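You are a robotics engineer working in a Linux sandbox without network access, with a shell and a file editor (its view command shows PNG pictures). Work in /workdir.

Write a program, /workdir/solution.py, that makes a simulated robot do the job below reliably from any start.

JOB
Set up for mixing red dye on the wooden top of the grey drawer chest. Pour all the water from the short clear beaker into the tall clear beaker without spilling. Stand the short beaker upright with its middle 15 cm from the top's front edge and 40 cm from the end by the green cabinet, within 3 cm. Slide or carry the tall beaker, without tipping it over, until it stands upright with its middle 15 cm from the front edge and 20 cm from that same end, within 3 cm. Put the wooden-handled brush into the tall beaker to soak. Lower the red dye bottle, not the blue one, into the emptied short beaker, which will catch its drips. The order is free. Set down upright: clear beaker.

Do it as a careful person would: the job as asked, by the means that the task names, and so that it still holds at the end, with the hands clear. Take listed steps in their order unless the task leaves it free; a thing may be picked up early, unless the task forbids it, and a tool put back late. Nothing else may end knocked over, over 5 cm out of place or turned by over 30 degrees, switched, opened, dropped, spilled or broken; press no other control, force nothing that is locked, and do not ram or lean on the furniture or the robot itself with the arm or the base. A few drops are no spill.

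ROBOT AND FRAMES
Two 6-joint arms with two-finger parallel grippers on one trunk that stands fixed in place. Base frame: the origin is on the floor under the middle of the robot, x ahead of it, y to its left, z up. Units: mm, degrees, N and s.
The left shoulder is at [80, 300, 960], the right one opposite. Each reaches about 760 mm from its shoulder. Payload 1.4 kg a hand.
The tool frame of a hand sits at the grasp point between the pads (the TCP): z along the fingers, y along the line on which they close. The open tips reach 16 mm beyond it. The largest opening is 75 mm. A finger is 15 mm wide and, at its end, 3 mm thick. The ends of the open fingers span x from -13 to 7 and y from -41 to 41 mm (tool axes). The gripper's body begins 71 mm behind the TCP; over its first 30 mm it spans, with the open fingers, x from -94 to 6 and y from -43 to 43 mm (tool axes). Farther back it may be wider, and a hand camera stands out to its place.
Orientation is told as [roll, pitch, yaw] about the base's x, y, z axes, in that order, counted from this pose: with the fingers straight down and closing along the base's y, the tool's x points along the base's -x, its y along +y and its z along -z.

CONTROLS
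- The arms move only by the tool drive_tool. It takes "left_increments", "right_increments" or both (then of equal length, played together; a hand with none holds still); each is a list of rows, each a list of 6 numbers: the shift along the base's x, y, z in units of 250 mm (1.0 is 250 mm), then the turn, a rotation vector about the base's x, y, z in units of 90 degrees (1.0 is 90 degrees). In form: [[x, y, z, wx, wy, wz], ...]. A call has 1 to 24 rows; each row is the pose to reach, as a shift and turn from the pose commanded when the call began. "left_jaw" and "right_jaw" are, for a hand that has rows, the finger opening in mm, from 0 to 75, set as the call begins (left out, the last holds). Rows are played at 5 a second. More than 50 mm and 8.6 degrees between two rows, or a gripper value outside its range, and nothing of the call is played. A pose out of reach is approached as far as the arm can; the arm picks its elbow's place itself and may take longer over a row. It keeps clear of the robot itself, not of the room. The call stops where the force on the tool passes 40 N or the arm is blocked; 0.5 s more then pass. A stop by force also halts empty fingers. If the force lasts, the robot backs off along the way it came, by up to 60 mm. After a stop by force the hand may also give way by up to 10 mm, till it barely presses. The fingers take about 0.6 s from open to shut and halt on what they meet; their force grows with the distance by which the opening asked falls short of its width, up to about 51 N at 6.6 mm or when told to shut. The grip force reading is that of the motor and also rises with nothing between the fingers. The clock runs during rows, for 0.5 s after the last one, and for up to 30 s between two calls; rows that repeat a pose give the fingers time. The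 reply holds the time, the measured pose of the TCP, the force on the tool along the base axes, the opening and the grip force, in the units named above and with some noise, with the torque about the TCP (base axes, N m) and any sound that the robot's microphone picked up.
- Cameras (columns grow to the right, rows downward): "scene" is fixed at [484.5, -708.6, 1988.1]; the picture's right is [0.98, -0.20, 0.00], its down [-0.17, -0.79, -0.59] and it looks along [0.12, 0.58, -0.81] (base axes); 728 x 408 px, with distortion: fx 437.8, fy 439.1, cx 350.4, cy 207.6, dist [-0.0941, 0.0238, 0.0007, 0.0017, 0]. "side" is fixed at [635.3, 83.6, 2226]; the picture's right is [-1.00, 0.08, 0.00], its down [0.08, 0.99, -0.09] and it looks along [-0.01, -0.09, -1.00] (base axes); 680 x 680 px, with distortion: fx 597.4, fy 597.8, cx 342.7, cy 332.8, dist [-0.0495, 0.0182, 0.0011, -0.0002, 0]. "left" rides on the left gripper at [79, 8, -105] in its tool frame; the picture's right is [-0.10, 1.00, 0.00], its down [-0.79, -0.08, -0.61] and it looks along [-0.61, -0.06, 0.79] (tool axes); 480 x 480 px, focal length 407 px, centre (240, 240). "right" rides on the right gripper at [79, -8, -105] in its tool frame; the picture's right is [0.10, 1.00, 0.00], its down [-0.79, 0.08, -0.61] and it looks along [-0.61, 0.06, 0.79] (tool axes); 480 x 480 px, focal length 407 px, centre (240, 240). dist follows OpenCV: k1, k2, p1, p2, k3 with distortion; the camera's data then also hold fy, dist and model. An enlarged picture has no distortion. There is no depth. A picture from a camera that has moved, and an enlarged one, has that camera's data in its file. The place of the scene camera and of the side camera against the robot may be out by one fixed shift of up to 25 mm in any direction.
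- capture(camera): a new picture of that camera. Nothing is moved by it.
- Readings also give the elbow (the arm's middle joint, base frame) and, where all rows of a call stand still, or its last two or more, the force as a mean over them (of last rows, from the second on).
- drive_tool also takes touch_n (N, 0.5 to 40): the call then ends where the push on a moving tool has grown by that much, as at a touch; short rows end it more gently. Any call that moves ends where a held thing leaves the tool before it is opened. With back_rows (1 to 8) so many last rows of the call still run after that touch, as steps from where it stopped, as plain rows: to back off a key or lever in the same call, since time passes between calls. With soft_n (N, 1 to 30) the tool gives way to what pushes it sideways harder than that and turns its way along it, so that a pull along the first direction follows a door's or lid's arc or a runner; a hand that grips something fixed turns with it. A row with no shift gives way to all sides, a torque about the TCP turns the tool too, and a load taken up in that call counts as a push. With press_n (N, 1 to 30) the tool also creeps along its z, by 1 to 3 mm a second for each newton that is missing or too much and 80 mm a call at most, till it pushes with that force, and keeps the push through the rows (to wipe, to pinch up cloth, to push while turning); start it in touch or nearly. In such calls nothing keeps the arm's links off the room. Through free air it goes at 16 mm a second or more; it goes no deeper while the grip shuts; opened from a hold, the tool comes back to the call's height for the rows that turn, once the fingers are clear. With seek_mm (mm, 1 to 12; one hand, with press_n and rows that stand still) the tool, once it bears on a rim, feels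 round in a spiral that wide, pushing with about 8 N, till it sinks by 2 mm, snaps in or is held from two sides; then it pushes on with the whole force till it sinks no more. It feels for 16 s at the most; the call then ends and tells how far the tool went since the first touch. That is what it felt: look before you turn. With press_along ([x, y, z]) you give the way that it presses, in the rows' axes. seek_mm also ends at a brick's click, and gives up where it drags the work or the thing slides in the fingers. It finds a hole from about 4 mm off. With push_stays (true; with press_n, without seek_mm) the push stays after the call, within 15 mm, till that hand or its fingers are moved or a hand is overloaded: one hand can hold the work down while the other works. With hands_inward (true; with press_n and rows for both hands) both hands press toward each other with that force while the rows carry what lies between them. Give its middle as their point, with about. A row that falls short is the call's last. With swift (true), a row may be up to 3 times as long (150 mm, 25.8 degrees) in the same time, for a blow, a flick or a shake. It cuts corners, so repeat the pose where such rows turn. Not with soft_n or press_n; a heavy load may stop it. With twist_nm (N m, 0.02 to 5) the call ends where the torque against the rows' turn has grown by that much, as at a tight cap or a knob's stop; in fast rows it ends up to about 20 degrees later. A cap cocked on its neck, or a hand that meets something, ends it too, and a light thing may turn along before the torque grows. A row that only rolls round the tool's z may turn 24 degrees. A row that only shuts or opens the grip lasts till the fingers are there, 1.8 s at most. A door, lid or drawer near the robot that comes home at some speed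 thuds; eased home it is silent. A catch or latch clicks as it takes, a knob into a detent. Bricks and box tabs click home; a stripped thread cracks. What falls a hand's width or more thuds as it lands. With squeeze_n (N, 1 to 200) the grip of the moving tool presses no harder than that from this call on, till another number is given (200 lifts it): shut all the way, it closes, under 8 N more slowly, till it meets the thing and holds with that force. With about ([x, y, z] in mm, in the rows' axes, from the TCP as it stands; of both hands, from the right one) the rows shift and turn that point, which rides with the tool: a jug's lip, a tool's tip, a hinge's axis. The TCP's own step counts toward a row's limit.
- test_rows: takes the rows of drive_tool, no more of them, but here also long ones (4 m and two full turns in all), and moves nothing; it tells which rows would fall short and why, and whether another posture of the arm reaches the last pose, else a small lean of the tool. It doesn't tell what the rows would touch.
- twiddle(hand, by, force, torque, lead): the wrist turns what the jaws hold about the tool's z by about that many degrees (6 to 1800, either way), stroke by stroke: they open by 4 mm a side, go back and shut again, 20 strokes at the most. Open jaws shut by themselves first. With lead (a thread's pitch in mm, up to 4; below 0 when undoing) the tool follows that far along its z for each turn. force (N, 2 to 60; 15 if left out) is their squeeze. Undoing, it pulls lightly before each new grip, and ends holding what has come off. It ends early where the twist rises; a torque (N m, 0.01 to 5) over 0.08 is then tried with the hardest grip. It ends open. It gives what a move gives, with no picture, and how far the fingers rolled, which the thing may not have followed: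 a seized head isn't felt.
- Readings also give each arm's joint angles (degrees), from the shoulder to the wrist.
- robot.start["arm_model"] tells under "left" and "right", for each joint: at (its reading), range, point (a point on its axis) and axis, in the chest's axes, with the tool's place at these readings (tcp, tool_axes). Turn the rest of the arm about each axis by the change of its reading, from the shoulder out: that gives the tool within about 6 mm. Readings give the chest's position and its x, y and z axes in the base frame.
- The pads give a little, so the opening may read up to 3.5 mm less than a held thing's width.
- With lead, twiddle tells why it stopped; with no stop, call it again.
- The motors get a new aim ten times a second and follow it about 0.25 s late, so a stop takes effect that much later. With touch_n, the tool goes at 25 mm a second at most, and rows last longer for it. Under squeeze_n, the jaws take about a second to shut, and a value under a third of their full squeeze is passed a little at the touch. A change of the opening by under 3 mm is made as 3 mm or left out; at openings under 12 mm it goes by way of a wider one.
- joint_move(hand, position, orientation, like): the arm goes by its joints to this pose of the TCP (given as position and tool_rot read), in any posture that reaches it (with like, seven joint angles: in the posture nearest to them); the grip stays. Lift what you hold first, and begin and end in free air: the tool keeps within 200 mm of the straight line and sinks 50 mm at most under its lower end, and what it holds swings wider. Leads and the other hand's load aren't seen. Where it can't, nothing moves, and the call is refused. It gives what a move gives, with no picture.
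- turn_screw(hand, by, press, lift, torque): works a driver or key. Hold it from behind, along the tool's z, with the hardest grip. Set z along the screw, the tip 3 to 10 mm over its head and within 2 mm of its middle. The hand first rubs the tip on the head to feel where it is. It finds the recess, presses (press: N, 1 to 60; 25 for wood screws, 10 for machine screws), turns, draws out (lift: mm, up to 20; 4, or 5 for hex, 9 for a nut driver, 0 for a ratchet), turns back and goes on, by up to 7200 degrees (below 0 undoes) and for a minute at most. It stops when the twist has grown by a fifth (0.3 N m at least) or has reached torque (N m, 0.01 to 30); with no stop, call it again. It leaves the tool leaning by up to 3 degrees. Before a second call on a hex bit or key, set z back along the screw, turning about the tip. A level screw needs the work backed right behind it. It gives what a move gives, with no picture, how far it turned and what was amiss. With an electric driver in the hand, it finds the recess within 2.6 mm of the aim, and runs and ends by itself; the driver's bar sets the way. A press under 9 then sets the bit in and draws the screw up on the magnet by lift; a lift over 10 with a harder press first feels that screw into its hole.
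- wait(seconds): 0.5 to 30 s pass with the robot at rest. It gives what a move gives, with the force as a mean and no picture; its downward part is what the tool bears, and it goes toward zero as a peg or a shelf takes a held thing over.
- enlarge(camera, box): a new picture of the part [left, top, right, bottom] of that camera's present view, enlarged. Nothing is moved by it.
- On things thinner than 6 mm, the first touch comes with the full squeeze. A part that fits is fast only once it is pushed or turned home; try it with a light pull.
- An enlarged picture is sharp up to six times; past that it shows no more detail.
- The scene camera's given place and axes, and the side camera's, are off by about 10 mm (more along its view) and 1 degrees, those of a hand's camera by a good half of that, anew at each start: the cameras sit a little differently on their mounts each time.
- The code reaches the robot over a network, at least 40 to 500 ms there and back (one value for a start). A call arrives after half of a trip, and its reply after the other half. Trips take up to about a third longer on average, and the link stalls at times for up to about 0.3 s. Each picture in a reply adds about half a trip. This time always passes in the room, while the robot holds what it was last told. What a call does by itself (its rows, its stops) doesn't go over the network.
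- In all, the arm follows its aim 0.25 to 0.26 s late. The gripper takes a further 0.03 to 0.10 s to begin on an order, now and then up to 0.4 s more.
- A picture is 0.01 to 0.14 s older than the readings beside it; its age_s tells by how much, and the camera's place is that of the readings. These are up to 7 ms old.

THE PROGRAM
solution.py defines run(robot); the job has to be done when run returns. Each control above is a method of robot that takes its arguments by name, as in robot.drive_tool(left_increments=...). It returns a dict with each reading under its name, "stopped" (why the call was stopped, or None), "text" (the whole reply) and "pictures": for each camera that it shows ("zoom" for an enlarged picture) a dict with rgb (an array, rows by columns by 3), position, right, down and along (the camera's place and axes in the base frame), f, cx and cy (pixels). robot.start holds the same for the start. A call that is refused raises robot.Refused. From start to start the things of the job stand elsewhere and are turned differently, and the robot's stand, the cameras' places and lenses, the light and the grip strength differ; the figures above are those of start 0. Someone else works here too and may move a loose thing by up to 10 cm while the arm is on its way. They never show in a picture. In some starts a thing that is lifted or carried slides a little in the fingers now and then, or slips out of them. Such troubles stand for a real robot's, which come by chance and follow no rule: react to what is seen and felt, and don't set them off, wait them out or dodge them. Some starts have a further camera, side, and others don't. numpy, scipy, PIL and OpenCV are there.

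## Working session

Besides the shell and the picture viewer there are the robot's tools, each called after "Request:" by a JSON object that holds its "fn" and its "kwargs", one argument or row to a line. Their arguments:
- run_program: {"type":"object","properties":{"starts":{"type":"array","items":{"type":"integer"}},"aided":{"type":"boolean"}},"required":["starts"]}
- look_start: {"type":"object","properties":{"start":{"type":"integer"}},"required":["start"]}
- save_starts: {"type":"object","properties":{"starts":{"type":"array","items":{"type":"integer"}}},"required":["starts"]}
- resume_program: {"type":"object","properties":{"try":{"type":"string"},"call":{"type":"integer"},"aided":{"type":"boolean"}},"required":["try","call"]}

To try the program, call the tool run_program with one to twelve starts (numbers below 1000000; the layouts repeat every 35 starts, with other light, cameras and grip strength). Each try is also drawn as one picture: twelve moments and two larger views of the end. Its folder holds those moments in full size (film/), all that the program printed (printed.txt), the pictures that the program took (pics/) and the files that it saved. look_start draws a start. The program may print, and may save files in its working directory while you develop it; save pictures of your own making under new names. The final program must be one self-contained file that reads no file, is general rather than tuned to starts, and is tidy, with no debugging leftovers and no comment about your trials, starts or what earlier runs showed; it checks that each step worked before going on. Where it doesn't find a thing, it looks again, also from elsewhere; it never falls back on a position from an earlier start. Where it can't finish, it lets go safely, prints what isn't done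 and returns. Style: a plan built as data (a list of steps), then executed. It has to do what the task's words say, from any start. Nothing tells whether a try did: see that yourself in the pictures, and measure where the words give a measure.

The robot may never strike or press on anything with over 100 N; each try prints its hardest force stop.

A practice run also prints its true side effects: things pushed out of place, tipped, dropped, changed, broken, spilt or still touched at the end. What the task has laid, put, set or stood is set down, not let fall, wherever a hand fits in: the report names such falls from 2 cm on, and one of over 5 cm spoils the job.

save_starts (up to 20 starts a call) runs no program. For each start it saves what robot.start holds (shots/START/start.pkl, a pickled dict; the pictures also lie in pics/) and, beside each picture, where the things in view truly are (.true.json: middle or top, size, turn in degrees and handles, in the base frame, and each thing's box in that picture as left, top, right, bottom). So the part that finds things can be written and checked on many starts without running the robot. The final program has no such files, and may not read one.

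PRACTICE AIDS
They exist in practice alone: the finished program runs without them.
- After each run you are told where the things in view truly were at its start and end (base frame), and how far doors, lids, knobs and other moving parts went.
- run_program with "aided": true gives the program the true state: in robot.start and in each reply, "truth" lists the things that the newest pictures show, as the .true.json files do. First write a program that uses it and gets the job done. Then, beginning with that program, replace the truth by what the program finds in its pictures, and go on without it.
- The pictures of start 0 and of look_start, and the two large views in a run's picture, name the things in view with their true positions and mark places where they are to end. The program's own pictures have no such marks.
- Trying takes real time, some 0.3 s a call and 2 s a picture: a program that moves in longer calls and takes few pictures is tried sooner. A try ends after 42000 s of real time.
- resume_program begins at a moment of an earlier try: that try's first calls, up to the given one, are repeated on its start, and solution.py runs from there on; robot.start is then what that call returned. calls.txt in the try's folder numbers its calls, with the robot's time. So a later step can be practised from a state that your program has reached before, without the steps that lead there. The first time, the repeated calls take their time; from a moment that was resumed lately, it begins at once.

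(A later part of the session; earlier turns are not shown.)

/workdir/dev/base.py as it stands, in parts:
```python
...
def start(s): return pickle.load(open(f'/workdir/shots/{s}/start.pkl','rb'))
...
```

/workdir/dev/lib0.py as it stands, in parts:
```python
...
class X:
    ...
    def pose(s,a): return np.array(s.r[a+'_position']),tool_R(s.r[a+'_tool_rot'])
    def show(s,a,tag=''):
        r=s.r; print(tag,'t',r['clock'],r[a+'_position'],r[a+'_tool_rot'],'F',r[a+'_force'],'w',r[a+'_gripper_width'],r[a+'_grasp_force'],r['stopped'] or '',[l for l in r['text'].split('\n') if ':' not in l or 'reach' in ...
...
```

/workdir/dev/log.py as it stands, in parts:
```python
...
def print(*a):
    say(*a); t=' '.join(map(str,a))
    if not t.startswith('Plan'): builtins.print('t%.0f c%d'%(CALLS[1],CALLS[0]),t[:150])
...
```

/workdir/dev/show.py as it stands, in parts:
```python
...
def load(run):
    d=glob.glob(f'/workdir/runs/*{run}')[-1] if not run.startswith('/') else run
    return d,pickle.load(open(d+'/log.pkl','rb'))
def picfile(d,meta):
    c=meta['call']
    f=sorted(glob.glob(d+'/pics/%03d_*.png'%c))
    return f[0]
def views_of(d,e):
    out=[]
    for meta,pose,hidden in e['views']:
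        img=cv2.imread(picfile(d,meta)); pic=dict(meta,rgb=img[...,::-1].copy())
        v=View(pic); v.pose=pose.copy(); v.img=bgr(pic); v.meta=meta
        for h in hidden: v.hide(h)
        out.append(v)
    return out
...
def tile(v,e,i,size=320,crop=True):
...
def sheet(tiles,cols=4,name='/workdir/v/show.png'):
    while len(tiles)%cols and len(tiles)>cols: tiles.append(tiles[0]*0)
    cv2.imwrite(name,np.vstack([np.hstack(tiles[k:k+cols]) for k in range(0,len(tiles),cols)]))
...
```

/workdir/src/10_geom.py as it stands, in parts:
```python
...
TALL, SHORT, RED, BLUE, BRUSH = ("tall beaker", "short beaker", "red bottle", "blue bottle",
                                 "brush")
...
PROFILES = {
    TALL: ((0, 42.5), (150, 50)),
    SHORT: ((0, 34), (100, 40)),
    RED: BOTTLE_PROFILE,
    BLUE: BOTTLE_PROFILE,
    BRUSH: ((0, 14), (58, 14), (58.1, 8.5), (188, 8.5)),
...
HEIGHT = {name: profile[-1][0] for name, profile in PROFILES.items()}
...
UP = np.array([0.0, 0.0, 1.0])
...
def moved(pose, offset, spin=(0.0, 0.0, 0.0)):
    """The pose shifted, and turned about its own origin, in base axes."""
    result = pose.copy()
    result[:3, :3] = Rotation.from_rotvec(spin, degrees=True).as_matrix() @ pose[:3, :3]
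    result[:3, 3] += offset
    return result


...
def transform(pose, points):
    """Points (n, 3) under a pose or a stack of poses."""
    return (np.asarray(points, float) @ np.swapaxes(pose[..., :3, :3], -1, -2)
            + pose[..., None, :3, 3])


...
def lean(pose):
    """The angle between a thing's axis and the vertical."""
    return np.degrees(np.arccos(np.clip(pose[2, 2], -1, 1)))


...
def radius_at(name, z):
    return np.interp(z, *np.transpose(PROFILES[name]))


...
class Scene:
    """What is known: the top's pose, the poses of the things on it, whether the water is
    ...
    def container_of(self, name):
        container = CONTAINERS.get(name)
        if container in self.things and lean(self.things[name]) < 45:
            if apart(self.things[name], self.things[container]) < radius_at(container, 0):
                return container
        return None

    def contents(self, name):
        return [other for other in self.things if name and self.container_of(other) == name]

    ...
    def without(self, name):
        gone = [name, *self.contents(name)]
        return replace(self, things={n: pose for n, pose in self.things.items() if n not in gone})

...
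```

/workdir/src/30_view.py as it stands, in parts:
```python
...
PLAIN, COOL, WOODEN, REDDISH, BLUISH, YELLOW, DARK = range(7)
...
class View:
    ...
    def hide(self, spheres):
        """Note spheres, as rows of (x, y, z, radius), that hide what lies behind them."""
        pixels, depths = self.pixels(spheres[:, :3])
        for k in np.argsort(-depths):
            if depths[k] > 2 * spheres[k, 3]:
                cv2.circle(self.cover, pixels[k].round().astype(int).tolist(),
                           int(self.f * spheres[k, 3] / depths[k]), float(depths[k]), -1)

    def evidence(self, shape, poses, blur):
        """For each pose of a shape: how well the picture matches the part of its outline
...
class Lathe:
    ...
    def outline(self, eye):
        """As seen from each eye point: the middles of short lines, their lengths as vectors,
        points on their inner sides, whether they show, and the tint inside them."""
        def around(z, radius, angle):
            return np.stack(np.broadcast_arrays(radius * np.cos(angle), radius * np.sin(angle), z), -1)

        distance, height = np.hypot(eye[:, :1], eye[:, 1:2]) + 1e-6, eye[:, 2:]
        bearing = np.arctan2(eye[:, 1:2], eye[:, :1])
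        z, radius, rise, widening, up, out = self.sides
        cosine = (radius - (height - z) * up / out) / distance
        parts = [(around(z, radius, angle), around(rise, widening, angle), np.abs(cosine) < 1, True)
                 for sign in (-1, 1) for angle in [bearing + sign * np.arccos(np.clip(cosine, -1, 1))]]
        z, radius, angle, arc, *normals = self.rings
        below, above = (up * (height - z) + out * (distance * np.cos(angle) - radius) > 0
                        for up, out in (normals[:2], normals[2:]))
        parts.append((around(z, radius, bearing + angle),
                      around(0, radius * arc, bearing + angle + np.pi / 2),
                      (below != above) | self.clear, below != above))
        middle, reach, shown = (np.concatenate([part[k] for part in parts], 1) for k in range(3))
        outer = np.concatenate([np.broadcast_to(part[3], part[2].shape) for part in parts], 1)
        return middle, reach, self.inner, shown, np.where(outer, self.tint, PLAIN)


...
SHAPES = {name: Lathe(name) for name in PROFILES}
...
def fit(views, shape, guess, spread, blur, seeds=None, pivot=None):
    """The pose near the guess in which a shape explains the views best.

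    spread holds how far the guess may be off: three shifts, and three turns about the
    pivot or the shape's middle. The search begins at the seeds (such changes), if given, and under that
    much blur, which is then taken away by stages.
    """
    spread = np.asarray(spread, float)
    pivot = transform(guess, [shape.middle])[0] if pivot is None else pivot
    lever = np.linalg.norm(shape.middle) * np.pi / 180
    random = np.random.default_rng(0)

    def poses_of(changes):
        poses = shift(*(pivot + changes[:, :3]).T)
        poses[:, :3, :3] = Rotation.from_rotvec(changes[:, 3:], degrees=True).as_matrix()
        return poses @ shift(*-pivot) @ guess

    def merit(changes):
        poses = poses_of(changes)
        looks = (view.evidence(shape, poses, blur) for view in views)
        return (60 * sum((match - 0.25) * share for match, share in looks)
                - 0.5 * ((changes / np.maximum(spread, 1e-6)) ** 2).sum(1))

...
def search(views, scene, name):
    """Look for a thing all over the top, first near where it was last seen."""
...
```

View /workdir/runs/011_start5/film.png

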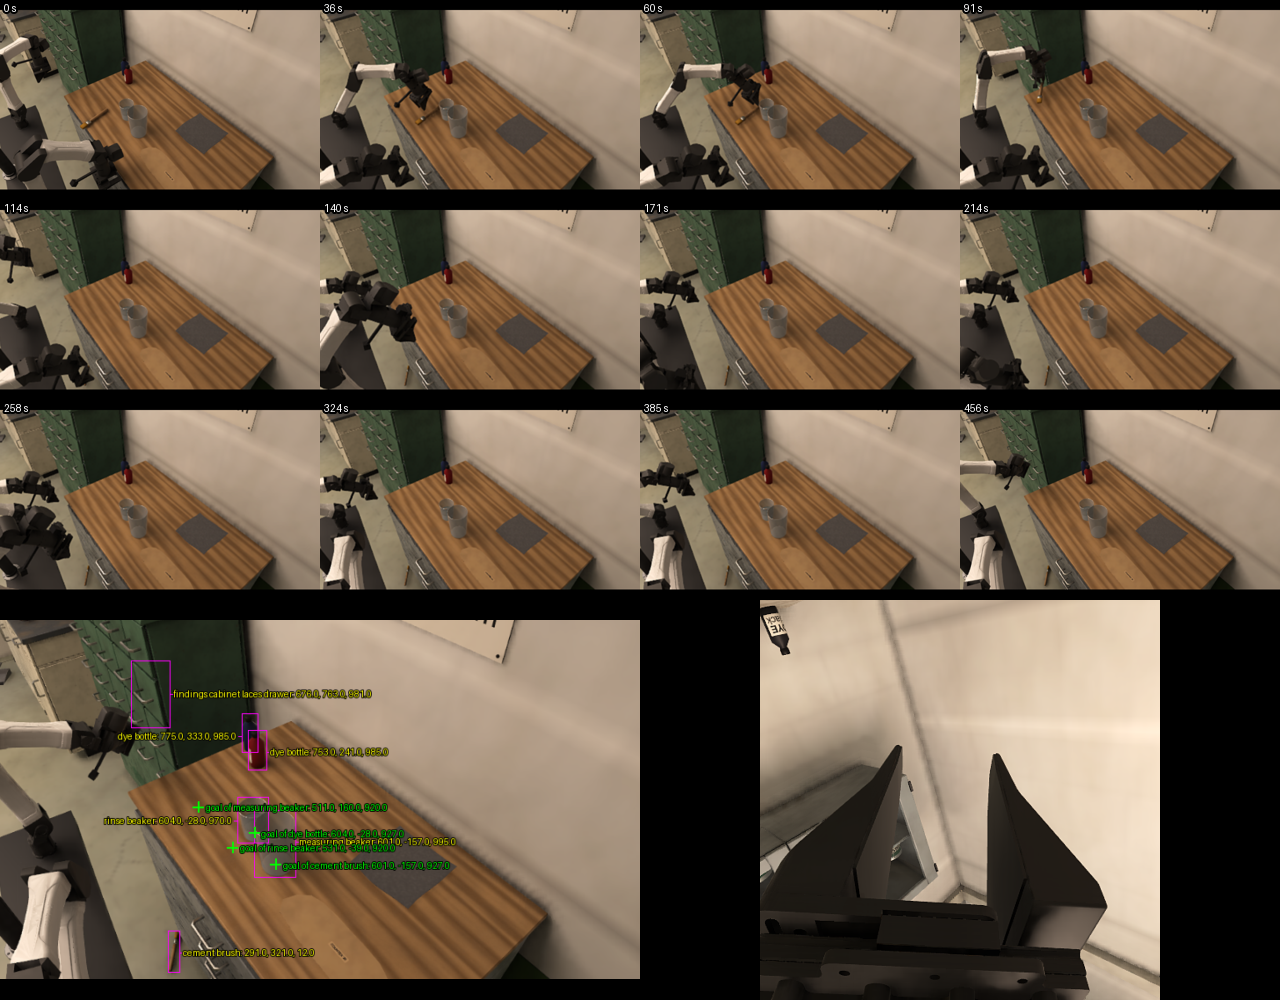

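```bash
cd /workdir; grep -n "^ *\(64\|65\|66\|69\)\b" runs/011_start5/calls.txt | cut -c1-600; grep "\[65, \|\[69, " runs/011_start5/log.txt; cd dev; export OMP_NUM_THREADS=1 OPENBLAS_NUM_THREADS=1; python3 show.py 011_start5 16 17 33 34 35 36 37
```

```text
64:64 124.0 s drive_tool
65:65 126.3 s drive_tool
66:66 126.5 s enlarge
69:69 133.2 s drive_tool
   !! [65, 126.3] None ['right hand out of reach, approached as far as the arm can: row 8 (row 8: joint 4 at its end (1 is at the shoulder); short by 23.0 mm and 7.0 degrees)']
   !! [69, 133.2] None ['right hand out of reach, approached as far as the arm can: row 1 (row 1: joint 4 at its end (1 is at the shoulder); short by 8.0 mm and 0.0 degrees)']Traceback (most recent call last):
  File "/workdir/dev/show.py", line 39, in <module>
    tiles+=[tile(v,e,int(a),size,not os.environ.get('FULL')) for v in views_of(d,e)]
                                                                      ~~~~~~~~^^^^^
  File "/workdir/dev/show.py", line 13, in views_of
    img=cv2.imread(picfile(d,meta)); pic=dict(meta,rgb=img[...,::-1].copy())
                   ~~~~~~~^^^^^^^^
  File "/workdir/dev/show.py", line 9, in picfile
    return f[0]
           ~^^^
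IndexError: list index out of range
```

View /workdir/v/show.png

```text
The path /workdir/v/show.png does not exist. Please provide a valid path.
```

```bash
cd /workdir; ls runs/011_start5/pics/*.png | xargs -n1 basename | tr '\n' ' '; head -22 runs/011_start5/calls.txt | tr '\n' ';'; du -sh runs/011_start5/*
```

```text
000_left.png 000_right.png 000_scene.png 000_side.png 002_left.png 004_left.png 007_right.png 009_right.png 010_scene.png 011_side.png 012_zoom.png 013_zoom.png 016_zoom.png 017_zoom.png 018_left.png 022_left.png 023_zoom.png 024_zoom.png 027_zoom.png 028_zoom.png 031_zoom.png 032_zoom.png 033_left.png 036_left.png 050_left.png 055_left.png 056_zoom.png 057_zoom.png 068_zoom.png 069_zoom.png 073_zoom.png 074_zoom.png 075_left.png 076_right.png 080_zoom.png 082_zoom.png 086_zoom.png 087_zoom.png 089_zoom.png 090_zoom.png 091_right.png 099_right.png 109_zoom.png 110_zoom.png 113_zoom.png 114_zoom.png 117_zoom.png 118_zoom.png 119_right.png 126_right.png 136_zoom.png 137_zoom.png 139_zoom.png 141_zoom.png 144_zoom.png 145_zoom.png 146_left.png 147_right.png 151_zoom.png 152_zoom.png 155_zoom.png 156_zoom.png 160_zoom.png 161_zoom.png 162_left.png 163_right.png 166_zoom.png 167_zoom.png 168_left.png 169_right.png 173_zoom.png 174_zoom.png 175_zoom.png 176_zoom.png 180_zoom.png 181_zoom.png 182_left.png 183_right.png 186_zoom.png 187_zoom.png 188_left.png 189_right.png 193_zoom.png 194_zoom.png 195_zoom.png 196_zoom.png 199_zoom.png 200_zoom.png 201_left.png 202_right.png 206_zoom.png 207_zoom.png 208_left.png 209_right.png 213_zoom.png 214_zoom.png 215_zoom.png 216_zoom.png 219_zoom.png 220_zoom.png 221_left.png 222_right.png 226_zoom.png 227_zoom.png 228_left.png 229_right.png 232_zoom.png 233_zoom.png 234_zoom.png 235_zoom.png 239_zoom.png 240_zoom.png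 241_left.png 242_right.png 244_zoom.png 245_zoom.png 248_zoom.png 249_zoom.png 253_zoom.png 254_zoom.png 255_left.png 256_right.png 259_zoom.png 260_zoom.png 261_left.png 263_right.png 266_zoom.png 267_zoom.png 268_zoom.png 269_zoom.png 273_zoom.png 274_zoom.png 275_left.png 276_right.png 279_zoom.png 280_zoom.png 281_left.png 282_right.png 287_zoom.png 288_zoom.png 289_left.png 1 0.9 s drive_tool;2 1.1 s capture;3 4.4 s drive_tool;4 4.7 s capture;5 7.5 s drive_tool;6 7.8 s capture;7 11.0 s drive_tool;8 11.2 s capture;9 12.1 s capture;10 13.2 s capture;11 14.8 s enlarge;12 15.2 s enlarge;13 30.0 s drive_tool;14 30.3 s enlarge;15 30.6 s enlarge;16 32.2 s capture;17 35.6 s drive_tool;18 36.7 s drive_tool;19 36.9 s capture;20 37.8 s enlarge;21 38.1 s enlarge;22 44.3 s drive_tool;8.0K	runs/011_start5/calls.txt
2.8M	runs/011_start5/film
1.3M	runs/011_start5/film.png
576K	runs/011_start5/log.pkl
16K	runs/011_start5/log.txt
60M	runs/011_start5/pics
4.0K	runs/011_start5/printed.txt
64K	runs/011_start5/solution.py
```

```bash
cd /workdir; python3 - <<'E'
p='dev/show.py'; s=open(p).read()
old=s[s.index("    c=meta['call']"):s.index("def views_of")]
s=s.replace(old,'''    calls=[l.split() for l in open(d+'/calls.txt') if l[0].isdigit()]
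    k=sum(1 for l in calls[:meta['call']] if l[3] in('capture','enlarge'))
    return [f for f in sorted(glob.glob(d+'/pics/*.png')) if '/000_' not in f][k-1]
''')
open(p,'w').write(s)
E
cd dev; export OMP_NUM_THREADS=1 OPENBLAS_NUM_THREADS=1; python3 show.py 011_start5 16 17 33 34 35 36 37; cd ..
cat > solution.py <<'E'
def run(robot):
    def d(rows):
        r=robot.drive_tool(left_increments=[[x/250,y/250,z/250,0,0,0] for x,y,z in rows])
        print(r['clock'],r['left_position'],r['left_tool_rot'],r['stopped'],[l for l in r['text'].split('\n') if 'reach' in l])
    print(robot.start['left_position'])
    d([(0,0,-20)]); d([(0,0,20)]); d([(0,0,45),(0,30,45),(0,60,45)]); d([(0,0,-45)]); d([(0,0,20)])
E
```

```text
(no output)
```

View /workdir/v/show.png

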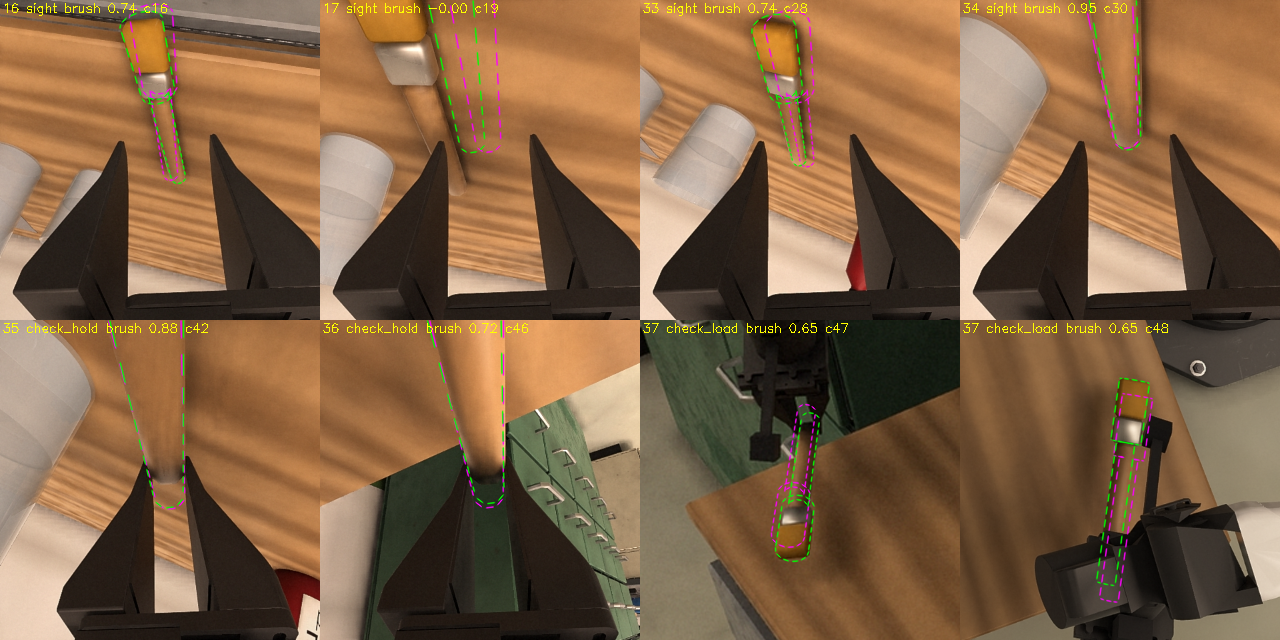

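Request:
{"fn": "run_program", "kwargs": {
  "starts": [0],
  "aided": true
}}

```text
start 0: the program ran to its end; ended at 4 s after 5 calls; force stops 0; side effects: none; picture: runs/012_start0/film.png
truly, at the start (base frame, mm): rinse beaker middle [573.0, 219.0, 970.0], turned -4.0 degrees; measuring beaker middle [621.0, -32.0, 995.0], turned -148.0 degrees; pattern chest top top [639.0, -23.0, 920.0], turned -85.0 degrees; cement brush middle [325.0, 149.0, 928.0], turned 98.0 degrees; dye bottle middle [637.0, 420.0, 985.0], turned 20.0 degrees; counter pattern middle [513.0, -289.0, 921.0], turned -85.0 degrees; dye bottle middle [706.0, 471.0, 985.0], turned 95.0 degrees
truly, at the end (base frame, mm): rinse beaker middle [573.0, 219.0, 970.0], turned -4.0 degrees; measuring beaker middle [621.0, -32.0, 995.0], turned -148.0 degrees; pattern chest top top [639.0, -23.0, 920.0], turned -85.0 degrees; cement brush middle [325.0, 149.0, 928.0], turned 98.0 degrees; dye bottle middle [637.0, 420.0, 985.0], turned 20.0 degrees; counter pattern middle [513.0, -289.0, 921.0], turned -85.0 degrees; dye bottle middle [706.0, 471.0, 985.0], turned 95.0 degrees
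truly, parts that move: pattern chest size thirty-five drawer slides from 0 (shut) to 437 (open) mm: 0 at the start, 0 to 0 on the way, 0 at the end
[306.0, 299.2, 1033.2]
0.8 [307.1, 299.3, 1013.1] [-0.3, 0.1, -0.3] None []
1.7 [305.5, 299.6, 1031.1] [-0.3, 0.0, -0.2] None []
2.5 [306.3, 299.0, 1033.8] [-0.3, -0.3, -0.3] None ['left hand out of reach, approached as far as the arm can: row 1 (row 1: joint 4 at its end (1 is at the shoulder); short by 43.0 mm and 0.0 degrees)']
3.4 [308.1, 299.4, 989.1] [-0.3, 0.0, -0.3] None []
4.3 [305.8, 299.0, 1005.5] [-0.3, 0.3, -0.3] None []
```

```bash
cd /workdir; grep -v "confirm" runs/011_start0/log.txt | sed -n '7,48p' | cut -c1-150; echo ......; grep -B12 -A6 -m1 "out of reach" runs/011_start0/log.txt | cut -c1-120; echo ==== 12; grep -B9 -A6 "brush is no longer" runs/011_start12/log.txt | cut -c1-120;  echo ==== 8; grep -v "confirm\|search" runs/011_start8/log.txt | grep -B10 -A3 "^Setback" | cut -c1-140; grep "^==" runs/011_start[18]/log.txt | uniq -w 60
```

```text
      6 search tall  0.74/2.00 d18
      7 search short 0.71/2.00 d250
      8 search red b 0.44/2.00 d443
      9 search blue  0.47/2.00 d500
      10 search brush 0.45/2.00 d443
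Plan: stand the tall beaker at its place; pour the water and stand the short beaker at its place; put the red bottle into the short beaker; put the br
== stand the tall beaker at its place: left pitch 67 cost 38
    16 sight tall beaker m 0.71/0.65 [-2.9, -12.9, 11.3, -1.5, -1.0, 0.1]
  realign [ -3.8 -11.5]
== stand the tall beaker at its place: left pitch 70 cost 28
  settle left t26 c18 [585, -71, 1111] err [0, 0, 2, 0, 0, 0] lead [2, -2, -2, 0, 0, 0] w 40.0
    17 sight tall beaker m 0.89/0.20 [1.8, 0.8, -0.2, -1.3, -1.5, 0.2]
  settle left t30 c21 [592, -75, 1082] err [1, 0, -1, 0, 0, 0] lead [1, 0, -7, 0, 0, 0] w 40.0
  set_jaw left t32 c22 [593, -75, 1081] err [1, 0, -2, 0, 0, 0] lead [0, 0, 0, 0, 0, 0] w 5.4
  settle left t36 c24 [591, -74, 1114] err [0, 0, -4, 0, 0, 0] lead [1, -1, 12, -1, -1, 0] w 5.4
    18 check_hold tall beaker m 0.78/0.25 [1.7, -1.2, 0.2, 0.3, -0.1, -0.8]
  hold: lean 3.2 w 5.4 tcp in thing [  1.3 -46.9 150.9] err [0, 0, -4, 0, 0, 0]
   !! [26, 39.2] stopped in row 7 (left hand): the held thing left the tool; the commanded pose is now the measured one ['stopped in row 7 (left hand)
Setback: the left arm stopped short: stopped in row 7 (left hand): the held thing left the tool; the commanded pose is now the measured one
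      19 search tall  0.70/2.00 d86
      20 search short 0.66/1.98 d0
      21 search red b 0.45/2.00 d0
      22 search blue  0.46/2.00 d1
      23 search brush 0.48/1.68 d123
      24 search tall  0.71/2.00 d0
      25 search short 0.70/2.00 d0
      26 search red b 0.43/2.00 d1
      27 search blue  0.46/2.00 d1
      28 search brush 0.45/2.00 d124
Plan: stand the tall beaker at its place; pour the water and stand the short beaker at its place; put the red bottle into the short beaker; put the br
== stand the tall beaker at its place: left pitch 64 cost 23
Setback: the tall beaker is no longer where it stood
      30 search tall  0.70/2.00 d50
      31 search short 0.68/2.00 d0
      32 search red b 0.44/2.00 d1
      33 search blue  0.47/2.00 d1
      34 search brush 0.47/1.72 d125
      35 search tall  0.69/2.00 d0
      36 search short 0.69/2.00 d0
      37 search red b 0.44/2.00 d0
      38 search blue  0.45/2.00 d0
      39 search brush 0.45/2.00 d123
......
  settle left t255 c157 [452, 90, 1157] err [0, -1, 0, 0, 0, 0] lead [2, -2, 23, -2, -4, 0] w 25.0
  settle left t262 c160 [451, 92, 1062] err [-1, 1, 1, 0, 0, 0] lead [5, -3, 22, -2, -5, 0] w 25.0
  unload left t266 c162 [453, 92, 1052] err [0, 0, 0, 0, 0, 0] lead [0, 0, 0, 0, 0, 0] w 24.8
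  set_jaw left t268 c163 [453, 92, 1052] err [0, 0, 0, 0, 0, 0] lead [0, 0, 0, 0, 0, 0] w 55.8
      102 search tall  0.54/2.00 d1
      103 search short 0.39/2.00 d1
      104 search red b 0.42/2.00 d1
      105 search blue  0.45/2.00 d1
      106 search brush 0.45/2.00 d125
      107 search short 0.39/2.00 d1
      108 search short 0.00/0.00 d0
      109 search short 0.00/0.00 d0
   !! [174, 289.1] None ['left hand out of reach, approached as far as the arm can: row 8 (row 8: joint 4 at its end (1 
Setback: the left arm stopped short: out of reach
      110 search tall  0.56/2.00 d1
      111 search short 0.40/2.00 d1
      112 search red b 0.43/2.00 d0
      113 search blue  0.45/2.00 d1
      114 search brush 0.42/2.00 d124
==== 12
  hold: lean 104.9 w 6.8 tcp in thing [  2.6 -36.5  94.4] err [0, 0, 0, 0, 0, 0]
  settle left t221 c136 [540, 57, 1048] err [0, 0, -1, 0, 0, 0] lead [4, -3, 3, 0, -1, 0] w 6.8
    84 check_hold short beaker m 0.75/0.37 [-0.3, -1.2, 0.0, -0.1, -0.2, 0.6]
  hold: lean 0.5 w 6.8 tcp in thing [  2.3 -35.3  94.3] err [0, 0, -1, 0, 0, 0]
    85 check_load short beaker m 0.69/1.47 [1.3, 2.3, 2.5, -0.9, -0.1, 0.5]
      86 confirm tall  0.71/1.00 d0
      87 confirm red b 0.74/0.39 d1
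      88 confirm blue  0.74/0.16 d1
      89 confirm brush 0.17/0.87 d8
Setback: the brush is no longer where it stood
      90 search tall  0.58/1.83 d1
      91 search red b 0.55/2.00 d0
      92 search blue  0.50/2.00 d2
      93 search brush 0.36/1.60 d142
  settle left t234 c147 [538, -76, 1047] err [0, -2, -3, 0, 0, 0] lead [1, -2, 11, -2, -1, 0] w 6.8
    94 check_hold short beaker m 0.70/0.37 [0.0, 0.7, -0.1, 0.2, -0.6, 1.0]
==== 8
  set_jaw left t278 c164 [493, 44, 1016] err [0, 1, 0, 0, 0, 0] lead [0, 0, 0, 0, 0, 0] w 38.4
== put the red bottle into the short beaker: left pitch 55 cost 12
    102 sight red bottle m 0.93/0.69 [3.8, 4.8, -1.2, 2.0, -0.4, -0.1]
  realign [3.6 3.6]
== put the red bottle into the short beaker: left pitch 55 cost 12
  settle left t298 c176 [458, 393, 1047] err [1, 0, 0, 0, 0, 0] lead [-2, -5, -9, -1, 1, 1] w 56.4
    103 sight red bottle m 0.88/0.62 [-1.4, 1.1, 0.3, 0.3, -0.5, -0.1]
  settle left t302 c179 [485, 398, 1043] err [0, -1, 1, 0, 0, 0] lead [3, -2, -4, 0, 0, 0] w 56.4
  set_jaw left t304 c180 [486, 398, 1043] err [1, -1, 1, 0, 0, 0] lead [0, 0, 0, 0, 0, 0] w 25.1
   !! [181, 306.6] stopped in row 8 (left hand): the held thing left the tool; the commanded pose is now the measured one ['stopped in row 8
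Setback: the left arm stopped short: stopped in row 8 (left hand): the held thing left the tool; the commanded pose is now the measured one
Plan: put the red bottle into the short beaker; put the brush into the tall beaker
== put the red bottle into the short beaker: left pitch 55 cost 12
    119 sight red bottle m 0.92/0.72 [1.8, 1.0, -1.6, 2.1, -1.2, -0.2]
runs/011_start1/log.txt:== set the tall beaker aside: right pitch 76 cost 56
runs/011_start1/log.txt:== stand the tall beaker at its place: left pitch 46 cost 14
runs/011_start1/log.txt:== pour the water and stand the short beaker at its place: left pitch 55 cost 17
runs/011_start1/log.txt:== put the red bottle into the short beaker: left pitch 60 cost 12
runs/011_start1/log.txt:== put the brush into the tall beaker: left pitch 90 cost 13
runs/011_start8/log.txt:== set the tall beaker aside: right pitch 58 cost 24
runs/011_start8/log.txt:== set the red bottle aside: left pitch 55 cost 12
runs/011_start8/log.txt:== stand the tall beaker at its place: left pitch 49 cost 14
runs/011_start8/log.txt:== pour the water and stand the short beaker at its place: left pitch 49 cost 14
runs/011_start8/log.txt:== put the red bottle into the short beaker: left pitch 55 cost 12
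runs/011_start8/log.txt:== put the brush into the tall beaker: left pitch 100 cost 14
```

Request:
{"fn": "save_starts", "kwargs": {
  "starts": [70,141,212,283,354,425,1001,2002,3003,5004,9005,20006,50007,90008,100009,300010,500011,700012,900013,999914]
}}

```text
shots/70: start.pkl, pics/000_scene.true.json, pics/000_right.true.json, pics/000_left.true.json, pics/000_side.true.json
shots/141: start.pkl, pics/000_scene.true.json, pics/000_right.true.json, pics/000_left.true.json, pics/000_side.true.json
shots/212: start.pkl, pics/000_scene.true.json, pics/000_right.true.json, pics/000_left.true.json, pics/000_side.true.json
shots/283: start.pkl, pics/000_scene.true.json, pics/000_right.true.json, pics/000_left.true.json, pics/000_side.true.json
shots/354: start.pkl, pics/000_scene.true.json, pics/000_right.true.json, pics/000_left.true.json, pics/000_side.true.json
shots/425: start.pkl, pics/000_scene.true.json, pics/000_right.true.json, pics/000_left.true.json, pics/000_side.true.json
shots/1001: start.pkl, pics/000_scene.true.json, pics/000_right.true.json, pics/000_left.true.json, pics/000_side.true.json
shots/2002: start.pkl, pics/000_scene.true.json, pics/000_right.true.json, pics/000_left.true.json, pics/000_side.true.json
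shots/3003: start.pkl, pics/000_scene.true.json, pics/000_right.true.json, pics/000_left.true.json, pics/000_side.true.json
shots/5004: start.pkl, pics/000_scene.true.json, pics/000_right.true.json, pics/000_left.true.json, pics/000_side.true.json
shots/9005: start.pkl, pics/000_scene.true.json, pics/000_right.true.json, pics/000_left.true.json, pics/000_side.true.json
shots/20006: start.pkl, pics/000_scene.true.json, pics/000_right.true.json, pics/000_left.true.json, pics/000_side.true.json
shots/50007: start.pkl, pics/000_scene.true.json, pics/000_right.true.json, pics/000_left.true.json, pics/000_side.true.json
shots/90008: start.pkl, pics/000_scene.true.json, pics/000_right.true.json, pics/000_left.true.json, pics/000_side.true.json
shots/100009: start.pkl, pics/000_scene.true.json, pics/000_right.true.json, pics/000_left.true.json, pics/000_side.true.json
shots/300010: start.pkl, pics/000_scene.true.json, pics/000_right.true.json, pics/000_left.true.json, pics/000_side.true.json
shots/500011: start.pkl, pics/000_scene.true.json, pics/000_right.true.json, pics/000_left.true.json, pics/000_side.true.json
shots/700012: start.pkl, pics/000_scene.true.json, pics/000_right.true.json, pics/000_left.true.json, pics/000_side.true.json
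shots/900013: start.pkl, pics/000_scene.true.json, pics/000_right.true.json, pics/000_left.true.json, pics/000_side.true.json
shots/999914: start.pkl, pics/000_scene.true.json, pics/000_right.true.json, pics/000_left.true.json, pics/000_side.true.json
```

```bash
cd /workdir; for s in 70 141 212 283 354 425 1001 2002 3003 5004 9005 20006 50007 90008 100009 300010 500011 700012 900013 999914; do ls shots/$s/pics | grep -c "side.png"; done | tr '\n' ' '; cat dev/t_things.py dev/lay.py dev/feas.py dev/t_scenes.py
```

```text
1 1 1 1 1 1 1 1 1 1 1 1 1 1 1 1 1 1 1 1 from base import *
import base
cam=sys.argv[1]
for kv in sys.argv[2:]: exec(kv,base.__dict__)
E=[];TE=[]
for s in range(40):
    sc=scene_from_truth(truth(s)); pic=start(s)['pictures'][cam]; v=View(pic); ft=find_top(v)
    T=levelling(v,ft.pose)@ft.pose; TE.append(np.r_[transform(T,[(300,200,0)])[0,:2]-transform(sc.top,[(300,200,0)])[0,:2],920-transform(ft.pose,[SLAB.middle])[0,2]])
    v.pose=sc.top@inverse(ft.pose)@v.pose
    line='%2d top %.2f'%(s,ft.match); im=cv2.resize(bgr(pic),None,fx=2,fy=2); bad=ft.match<.65
    for name in (TALL,SHORT,RED,BLUE):
        g=grid(np.arange(20,1050,12),np.arange(20,630,12),[0]); g[:,:3]=g[:,:3]@sc.top[:3,:3].T
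        f=fit([v],SHAPES[name],sc.top,(1e4,1e4,0,0,0,0),6.,g); draw(im,v,SHAPES[name],f.pose,s=2)
        e=(f.pose-sc.things[name])[:2,3] if name in sc.things else (np.nan,np.nan)
        line+=' | %s m %.2f %5.1f %5.1f'%(name[:4],f.match,*e); bad|=f.match<.4 or np.hypot(*e)>9
        if np.hypot(*e)<20: E.append(e)
    if bad: print(line,flush=True)
    cv2.imwrite(f'/workdir/v/th_{s}_{cam}.png',im)
print(cam,'things',np.mean(E,0).round(1),np.std(E,0).round(1),'top',np.mean(TE,0).round(1),np.std(TE,0).round(1))
import pickle, json, numpy as np, glob
def truth(s):
    T={}
    for f in glob.glob(f'/workdir/shots/{s}/pics/*.true.json'):
        for t in json.load(open(f))['things']:
            T[(t['name'],tuple(t.get('centre',t.get('top'))))]=t
    return list(T.values())
if __name__=='__main__':
  for s in range(35):
    T=truth(s)
    top=[t for t in T if t['name']=='pattern chest top'][0]
    a=np.radians(top['yaw']); u=np.array([np.cos(a),np.sin(a)]); v=np.array([-u[1],u[0]])
    c=np.array(top['top'][:2])-500*u-290*v
    f=lambda p:'(%d,%d)'%(np.dot(np.array(p[:2])-c,u),np.dot(np.array(p[:2])-c,v))
    g=lambda n:[t for t in T if t['name']==n]
    b=lambda p:'[%d,%d]'%(p[0],p[1])
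    print(s,'yaw',top['yaw'],'gT',b(c+200*u+150*v),'gS',b(c+400*u+150*v),'S',f(g('rinse beaker')[0]['centre']),b(g('rinse beaker')[0]['centre']),'T',f(g('measuring beaker')[0]['centre']),b(g('measuring beaker')[0]['centre']),'Br',f(g('cement brush')[0]['centre']),int(g('cement brush')[0]['yaw']),'D',*[f(t['centre'])+b(t['centre']) for t in g('dye bottle')])
from base import *
S=pickle.load(open('/workdir/dev/scenes.pkl','rb'))
for s in eval(sys.argv[1]):
    t=time.time(); sc=Scene(*S[s]); plan=make_plan(sc); line='%2d %3.0fs'%(s,time.time()-t)
    for st in plan:
        w=choose_way(sc,st); line+=' | %s%s %s %2.0f° %3.0f'%(st.name[:3],'' if st.aside is None else str(st.aside[:2,3].astype(int)),w.side[0],lean(w.grip@FINGERS_DOWN),w.cost); sc=st.outcome(sc)
    print(line,'OPEN' if open_steps(sc) else '',flush=True)
from base import *
out={}
for s in range(35):
    sc=scene_from_truth(truth(s)); st=start(s); V=[]
    for cam in ('scene','side'):
        v=View(st['pictures'][cam]); ft=find_top(v); v.pose=sc.top@inverse(ft.pose)@v.pose; V.append(v)
    g=grid(np.arange(20,1050,12),np.arange(20,630,12),[0]); g[:,:3]=g[:,:3]@sc.top[:3,:3].T
    for name in (RED,BLUE): sc.things[name]=standing(*fit(V,SHAPES[name],sc.top,(1e4,1e4,0,0,0,0),6.,g).pose[:2,3])
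    out[s]=(sc.top,sc.things)
pickle.dump(out,open('/workdir/dev/scenes.pkl','wb'))
```

```bash
cd /workdir/dev; export OMP_NUM_THREADS=1 OPENBLAS_NUM_THREADS=1; python3 show.py 011_start0 103 104 106 011_start12 89 93 10
```

```text
(no output)
```

View /workdir/v/show.png

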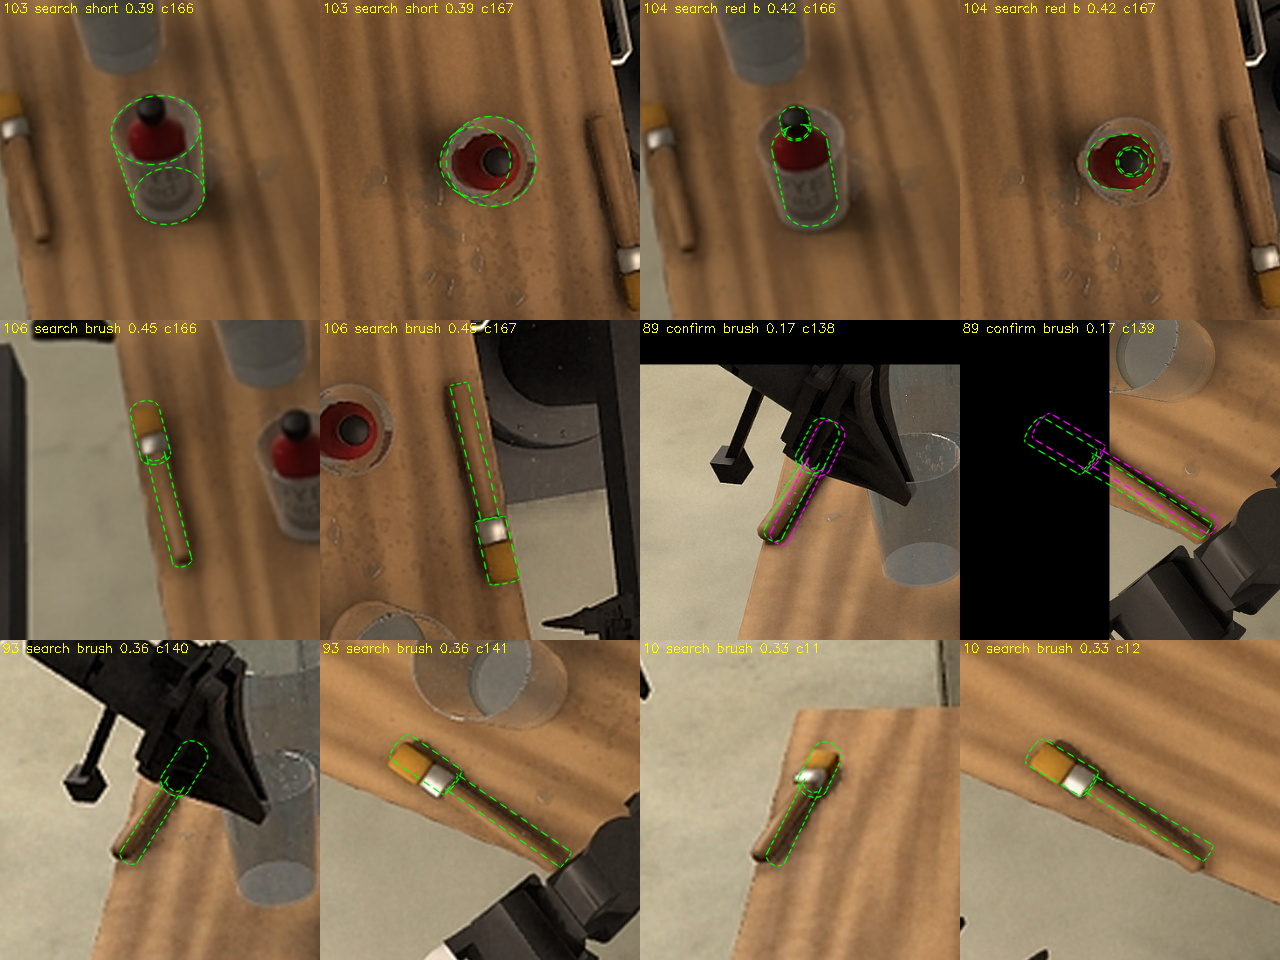

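```bash
cd /workdir; python3 - <<'E'
p='src/30_view.py'; s=open(p).read()
s=s.replace('''        return middle, reach, self.inner, shown, np.where(outer, self.tint, PLAIN)''','''        weight = shown * np.where(self.tint == PLAIN, 0.4, 1.0)
        return middle, reach, self.inner, weight, np.where(outer, self.tint, PLAIN)''')
s=s.replace('''points on their inner sides, whether they show, and the tint inside them."""''','''points on their inner sides, how well they show, and the tint inside them."""''')
s=s.replace('''        return (60 * sum((match - 0.25)''','''        return (worth * sum((match - 0.25)''')
s=s.replace('''    random = np.random.default_rng(0)

    def poses_of''','''    worth = 60 / np.clip(sum(view.evidence(shape, guess[None], blur)[1] for view in views), 0.1, 1)
    random = np.random.default_rng(0)

    def poses_of''')
open(p,'w').write(s)
E
cat > dev/t_sure.py <<'E'
from show import *
import collections
R=collections.defaultdict(list)
for run in sys.argv[1:]:
    d,L=load(run); n=0; last=None
    for i,e in enumerate(L):
        if e['who']=='search' and e['name']==TALL and i+4<len(L) and L[i+4]['name']==BRUSH and len(e['views'])==2 and e['share']>1.99:
            things={x['name']:x['pose'] for x in L[i:i+5]}; sc=Scene(e['top'],things)
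            key=np.array([p[:2,3] for k,p in things.items() if k!=BRUSH])
            if last is not None and np.abs(key-last).max()<40: continue
            last=key; n+=1
            if n>4: break
            for name in PROFILES:
                V=views_of(d,e)
                for tag,vs in (('scene',V[:1]),('both',V)):
                    f=fit(vs,SHAPES[name],things[name],(4,4,0,0,0,2),2.)
                    inside=sc.container_of(name) or sc.contents(name)
                    R[name,tag,'in' if inside else 'true'].append(f.match)
                ax=np.linspace(10,HEIGHT[name]-10,6)
                for v in V: v.hide(np.column_stack([transform(things[name],np.outer(ax,UP))*.9+.1*v.pose[:3,3],radius_at(name,ax)+12]))
                for tag,vs in (('scene',V[:1]),('both',V)):
                    f=search(vs,sc.without(name),name); R[name,tag,'false'].append(f.match if f.in_sight>.4 else 0)
for k in sorted(R): print(k,len(R[k]),np.percentile(R[k],[0,10,50,90,100]).round(2))
E
cd dev; export OMP_NUM_THREADS=1 OPENBLAS_NUM_THREADS=1; time python3 t_sure.py 011_start0 011_start1 011_start8 011_start12 011_start21
```

```text
('blue bottle', 'both', 'false') 20 [0. 0. 0. 0. 0.]
('blue bottle', 'both', 'true') 20 [0.41 0.41 0.47 0.51 0.52]
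('blue bottle', 'scene', 'false') 20 [0.   0.   0.29 0.4  0.41]
('blue bottle', 'scene', 'true') 20 [0.43 0.44 0.52 0.59 0.62]
('brush', 'both', 'false') 20 [0.   0.   0.   0.03 0.34]
('brush', 'both', 'true') 20 [0.42 0.42 0.53 0.67 0.68]
('brush', 'scene', 'false') 20 [0. 0. 0. 0. 0.]
('brush', 'scene', 'true') 20 [0.26 0.33 0.5  0.64 0.66]
('red bottle', 'both', 'false') 20 [0.   0.   0.   0.27 0.28]
('red bottle', 'both', 'in') 1 [0.47 0.47 0.47 0.47 0.47]
('red bottle', 'both', 'true') 19 [0.44 0.45 0.51 0.52 0.54]
('red bottle', 'scene', 'false') 20 [0.   0.   0.   0.35 0.43]
('red bottle', 'scene', 'in') 1 [0.5 0.5 0.5 0.5 0.5]
('red bottle', 'scene', 'true') 19 [0.41 0.41 0.54 0.6  0.65]
('short beaker', 'both', 'false') 20 [0.28 0.3  0.31 0.4  0.41]
('short beaker', 'both', 'in') 1 [0.45 0.45 0.45 0.45 0.45]
('short beaker', 'both', 'true') 19 [0.6  0.62 0.68 0.71 0.72]
('short beaker', 'scene', 'false') 20 [0.   0.32 0.4  0.59 0.64]
('short beaker', 'scene', 'in') 1 [0.46 0.46 0.46 0.46 0.46]
('short beaker', 'scene', 'true') 19 [0.6  0.64 0.7  0.77 0.77]
('tall beaker', 'both', 'false') 20 [0.   0.   0.29 0.35 0.4 ]
('tall beaker', 'both', 'true') 20 [0.56 0.56 0.66 0.7  0.74]
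('tall beaker', 'scene', 'false') 20 [0.   0.26 0.35 0.41 0.44]
('tall beaker', 'scene', 'true') 20 [0.54 0.59 0.67 0.77 0.78]
real	1m43.135s
user	1m43.397s
sys	0m0.715s
```

```bash
cd /workdir/dev; export OMP_NUM_THREADS=1 OPENBLAS_NUM_THREADS=1; cat > t_soak.py <<'E'
from show import *
tiles=[]
for run in sys.argv[1:]:
    d,L=load(run)
    idx=[i for i,e in enumerate(L) if e['who'] in('search','survey') and e['name']==TALL and e['views'][0][0]['cam']=='scene']
    for i in (idx[-1],idx[-2]):
        e=L[i]; V=views_of(d,e); g=moved(e['pose'],4*UP); line=run
        for vs in (V[:1],V[1:],V):
            f=fit(vs,SHAPES[BRUSH],g,(14,14,2,16,16,0),6.); line+=' | %.2f lean %.0f'%(f.match,lean(f.pose))
        print(line)
        tiles+=[tile(v,dict(e,name=BRUSH,pose=f.pose,match=f.match,who='search'),i,300) for v in V]
sheet(tiles)
E
python3 t_soak.py 011_start1 011_start8 011_start21
```

```text
011_start1 | 0.28 lean 13 | 0.53 lean 8 | 0.34 lean 8
011_start1 | 0.33 lean 29 | 0.35 lean 8 | 0.26 lean 7
011_start8 | 0.43 lean 21 | 0.35 lean 20 | 0.35 lean 13
011_start8 | 0.45 lean 23 | 0.18 lean 10 | 0.26 lean 23
011_start21 | 0.35 lean 40 | 0.25 lean 18 | 0.24 lean 18
011_start21 | 0.23 lean 7 | 0.18 lean 1 | 0.17 lean 11
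```

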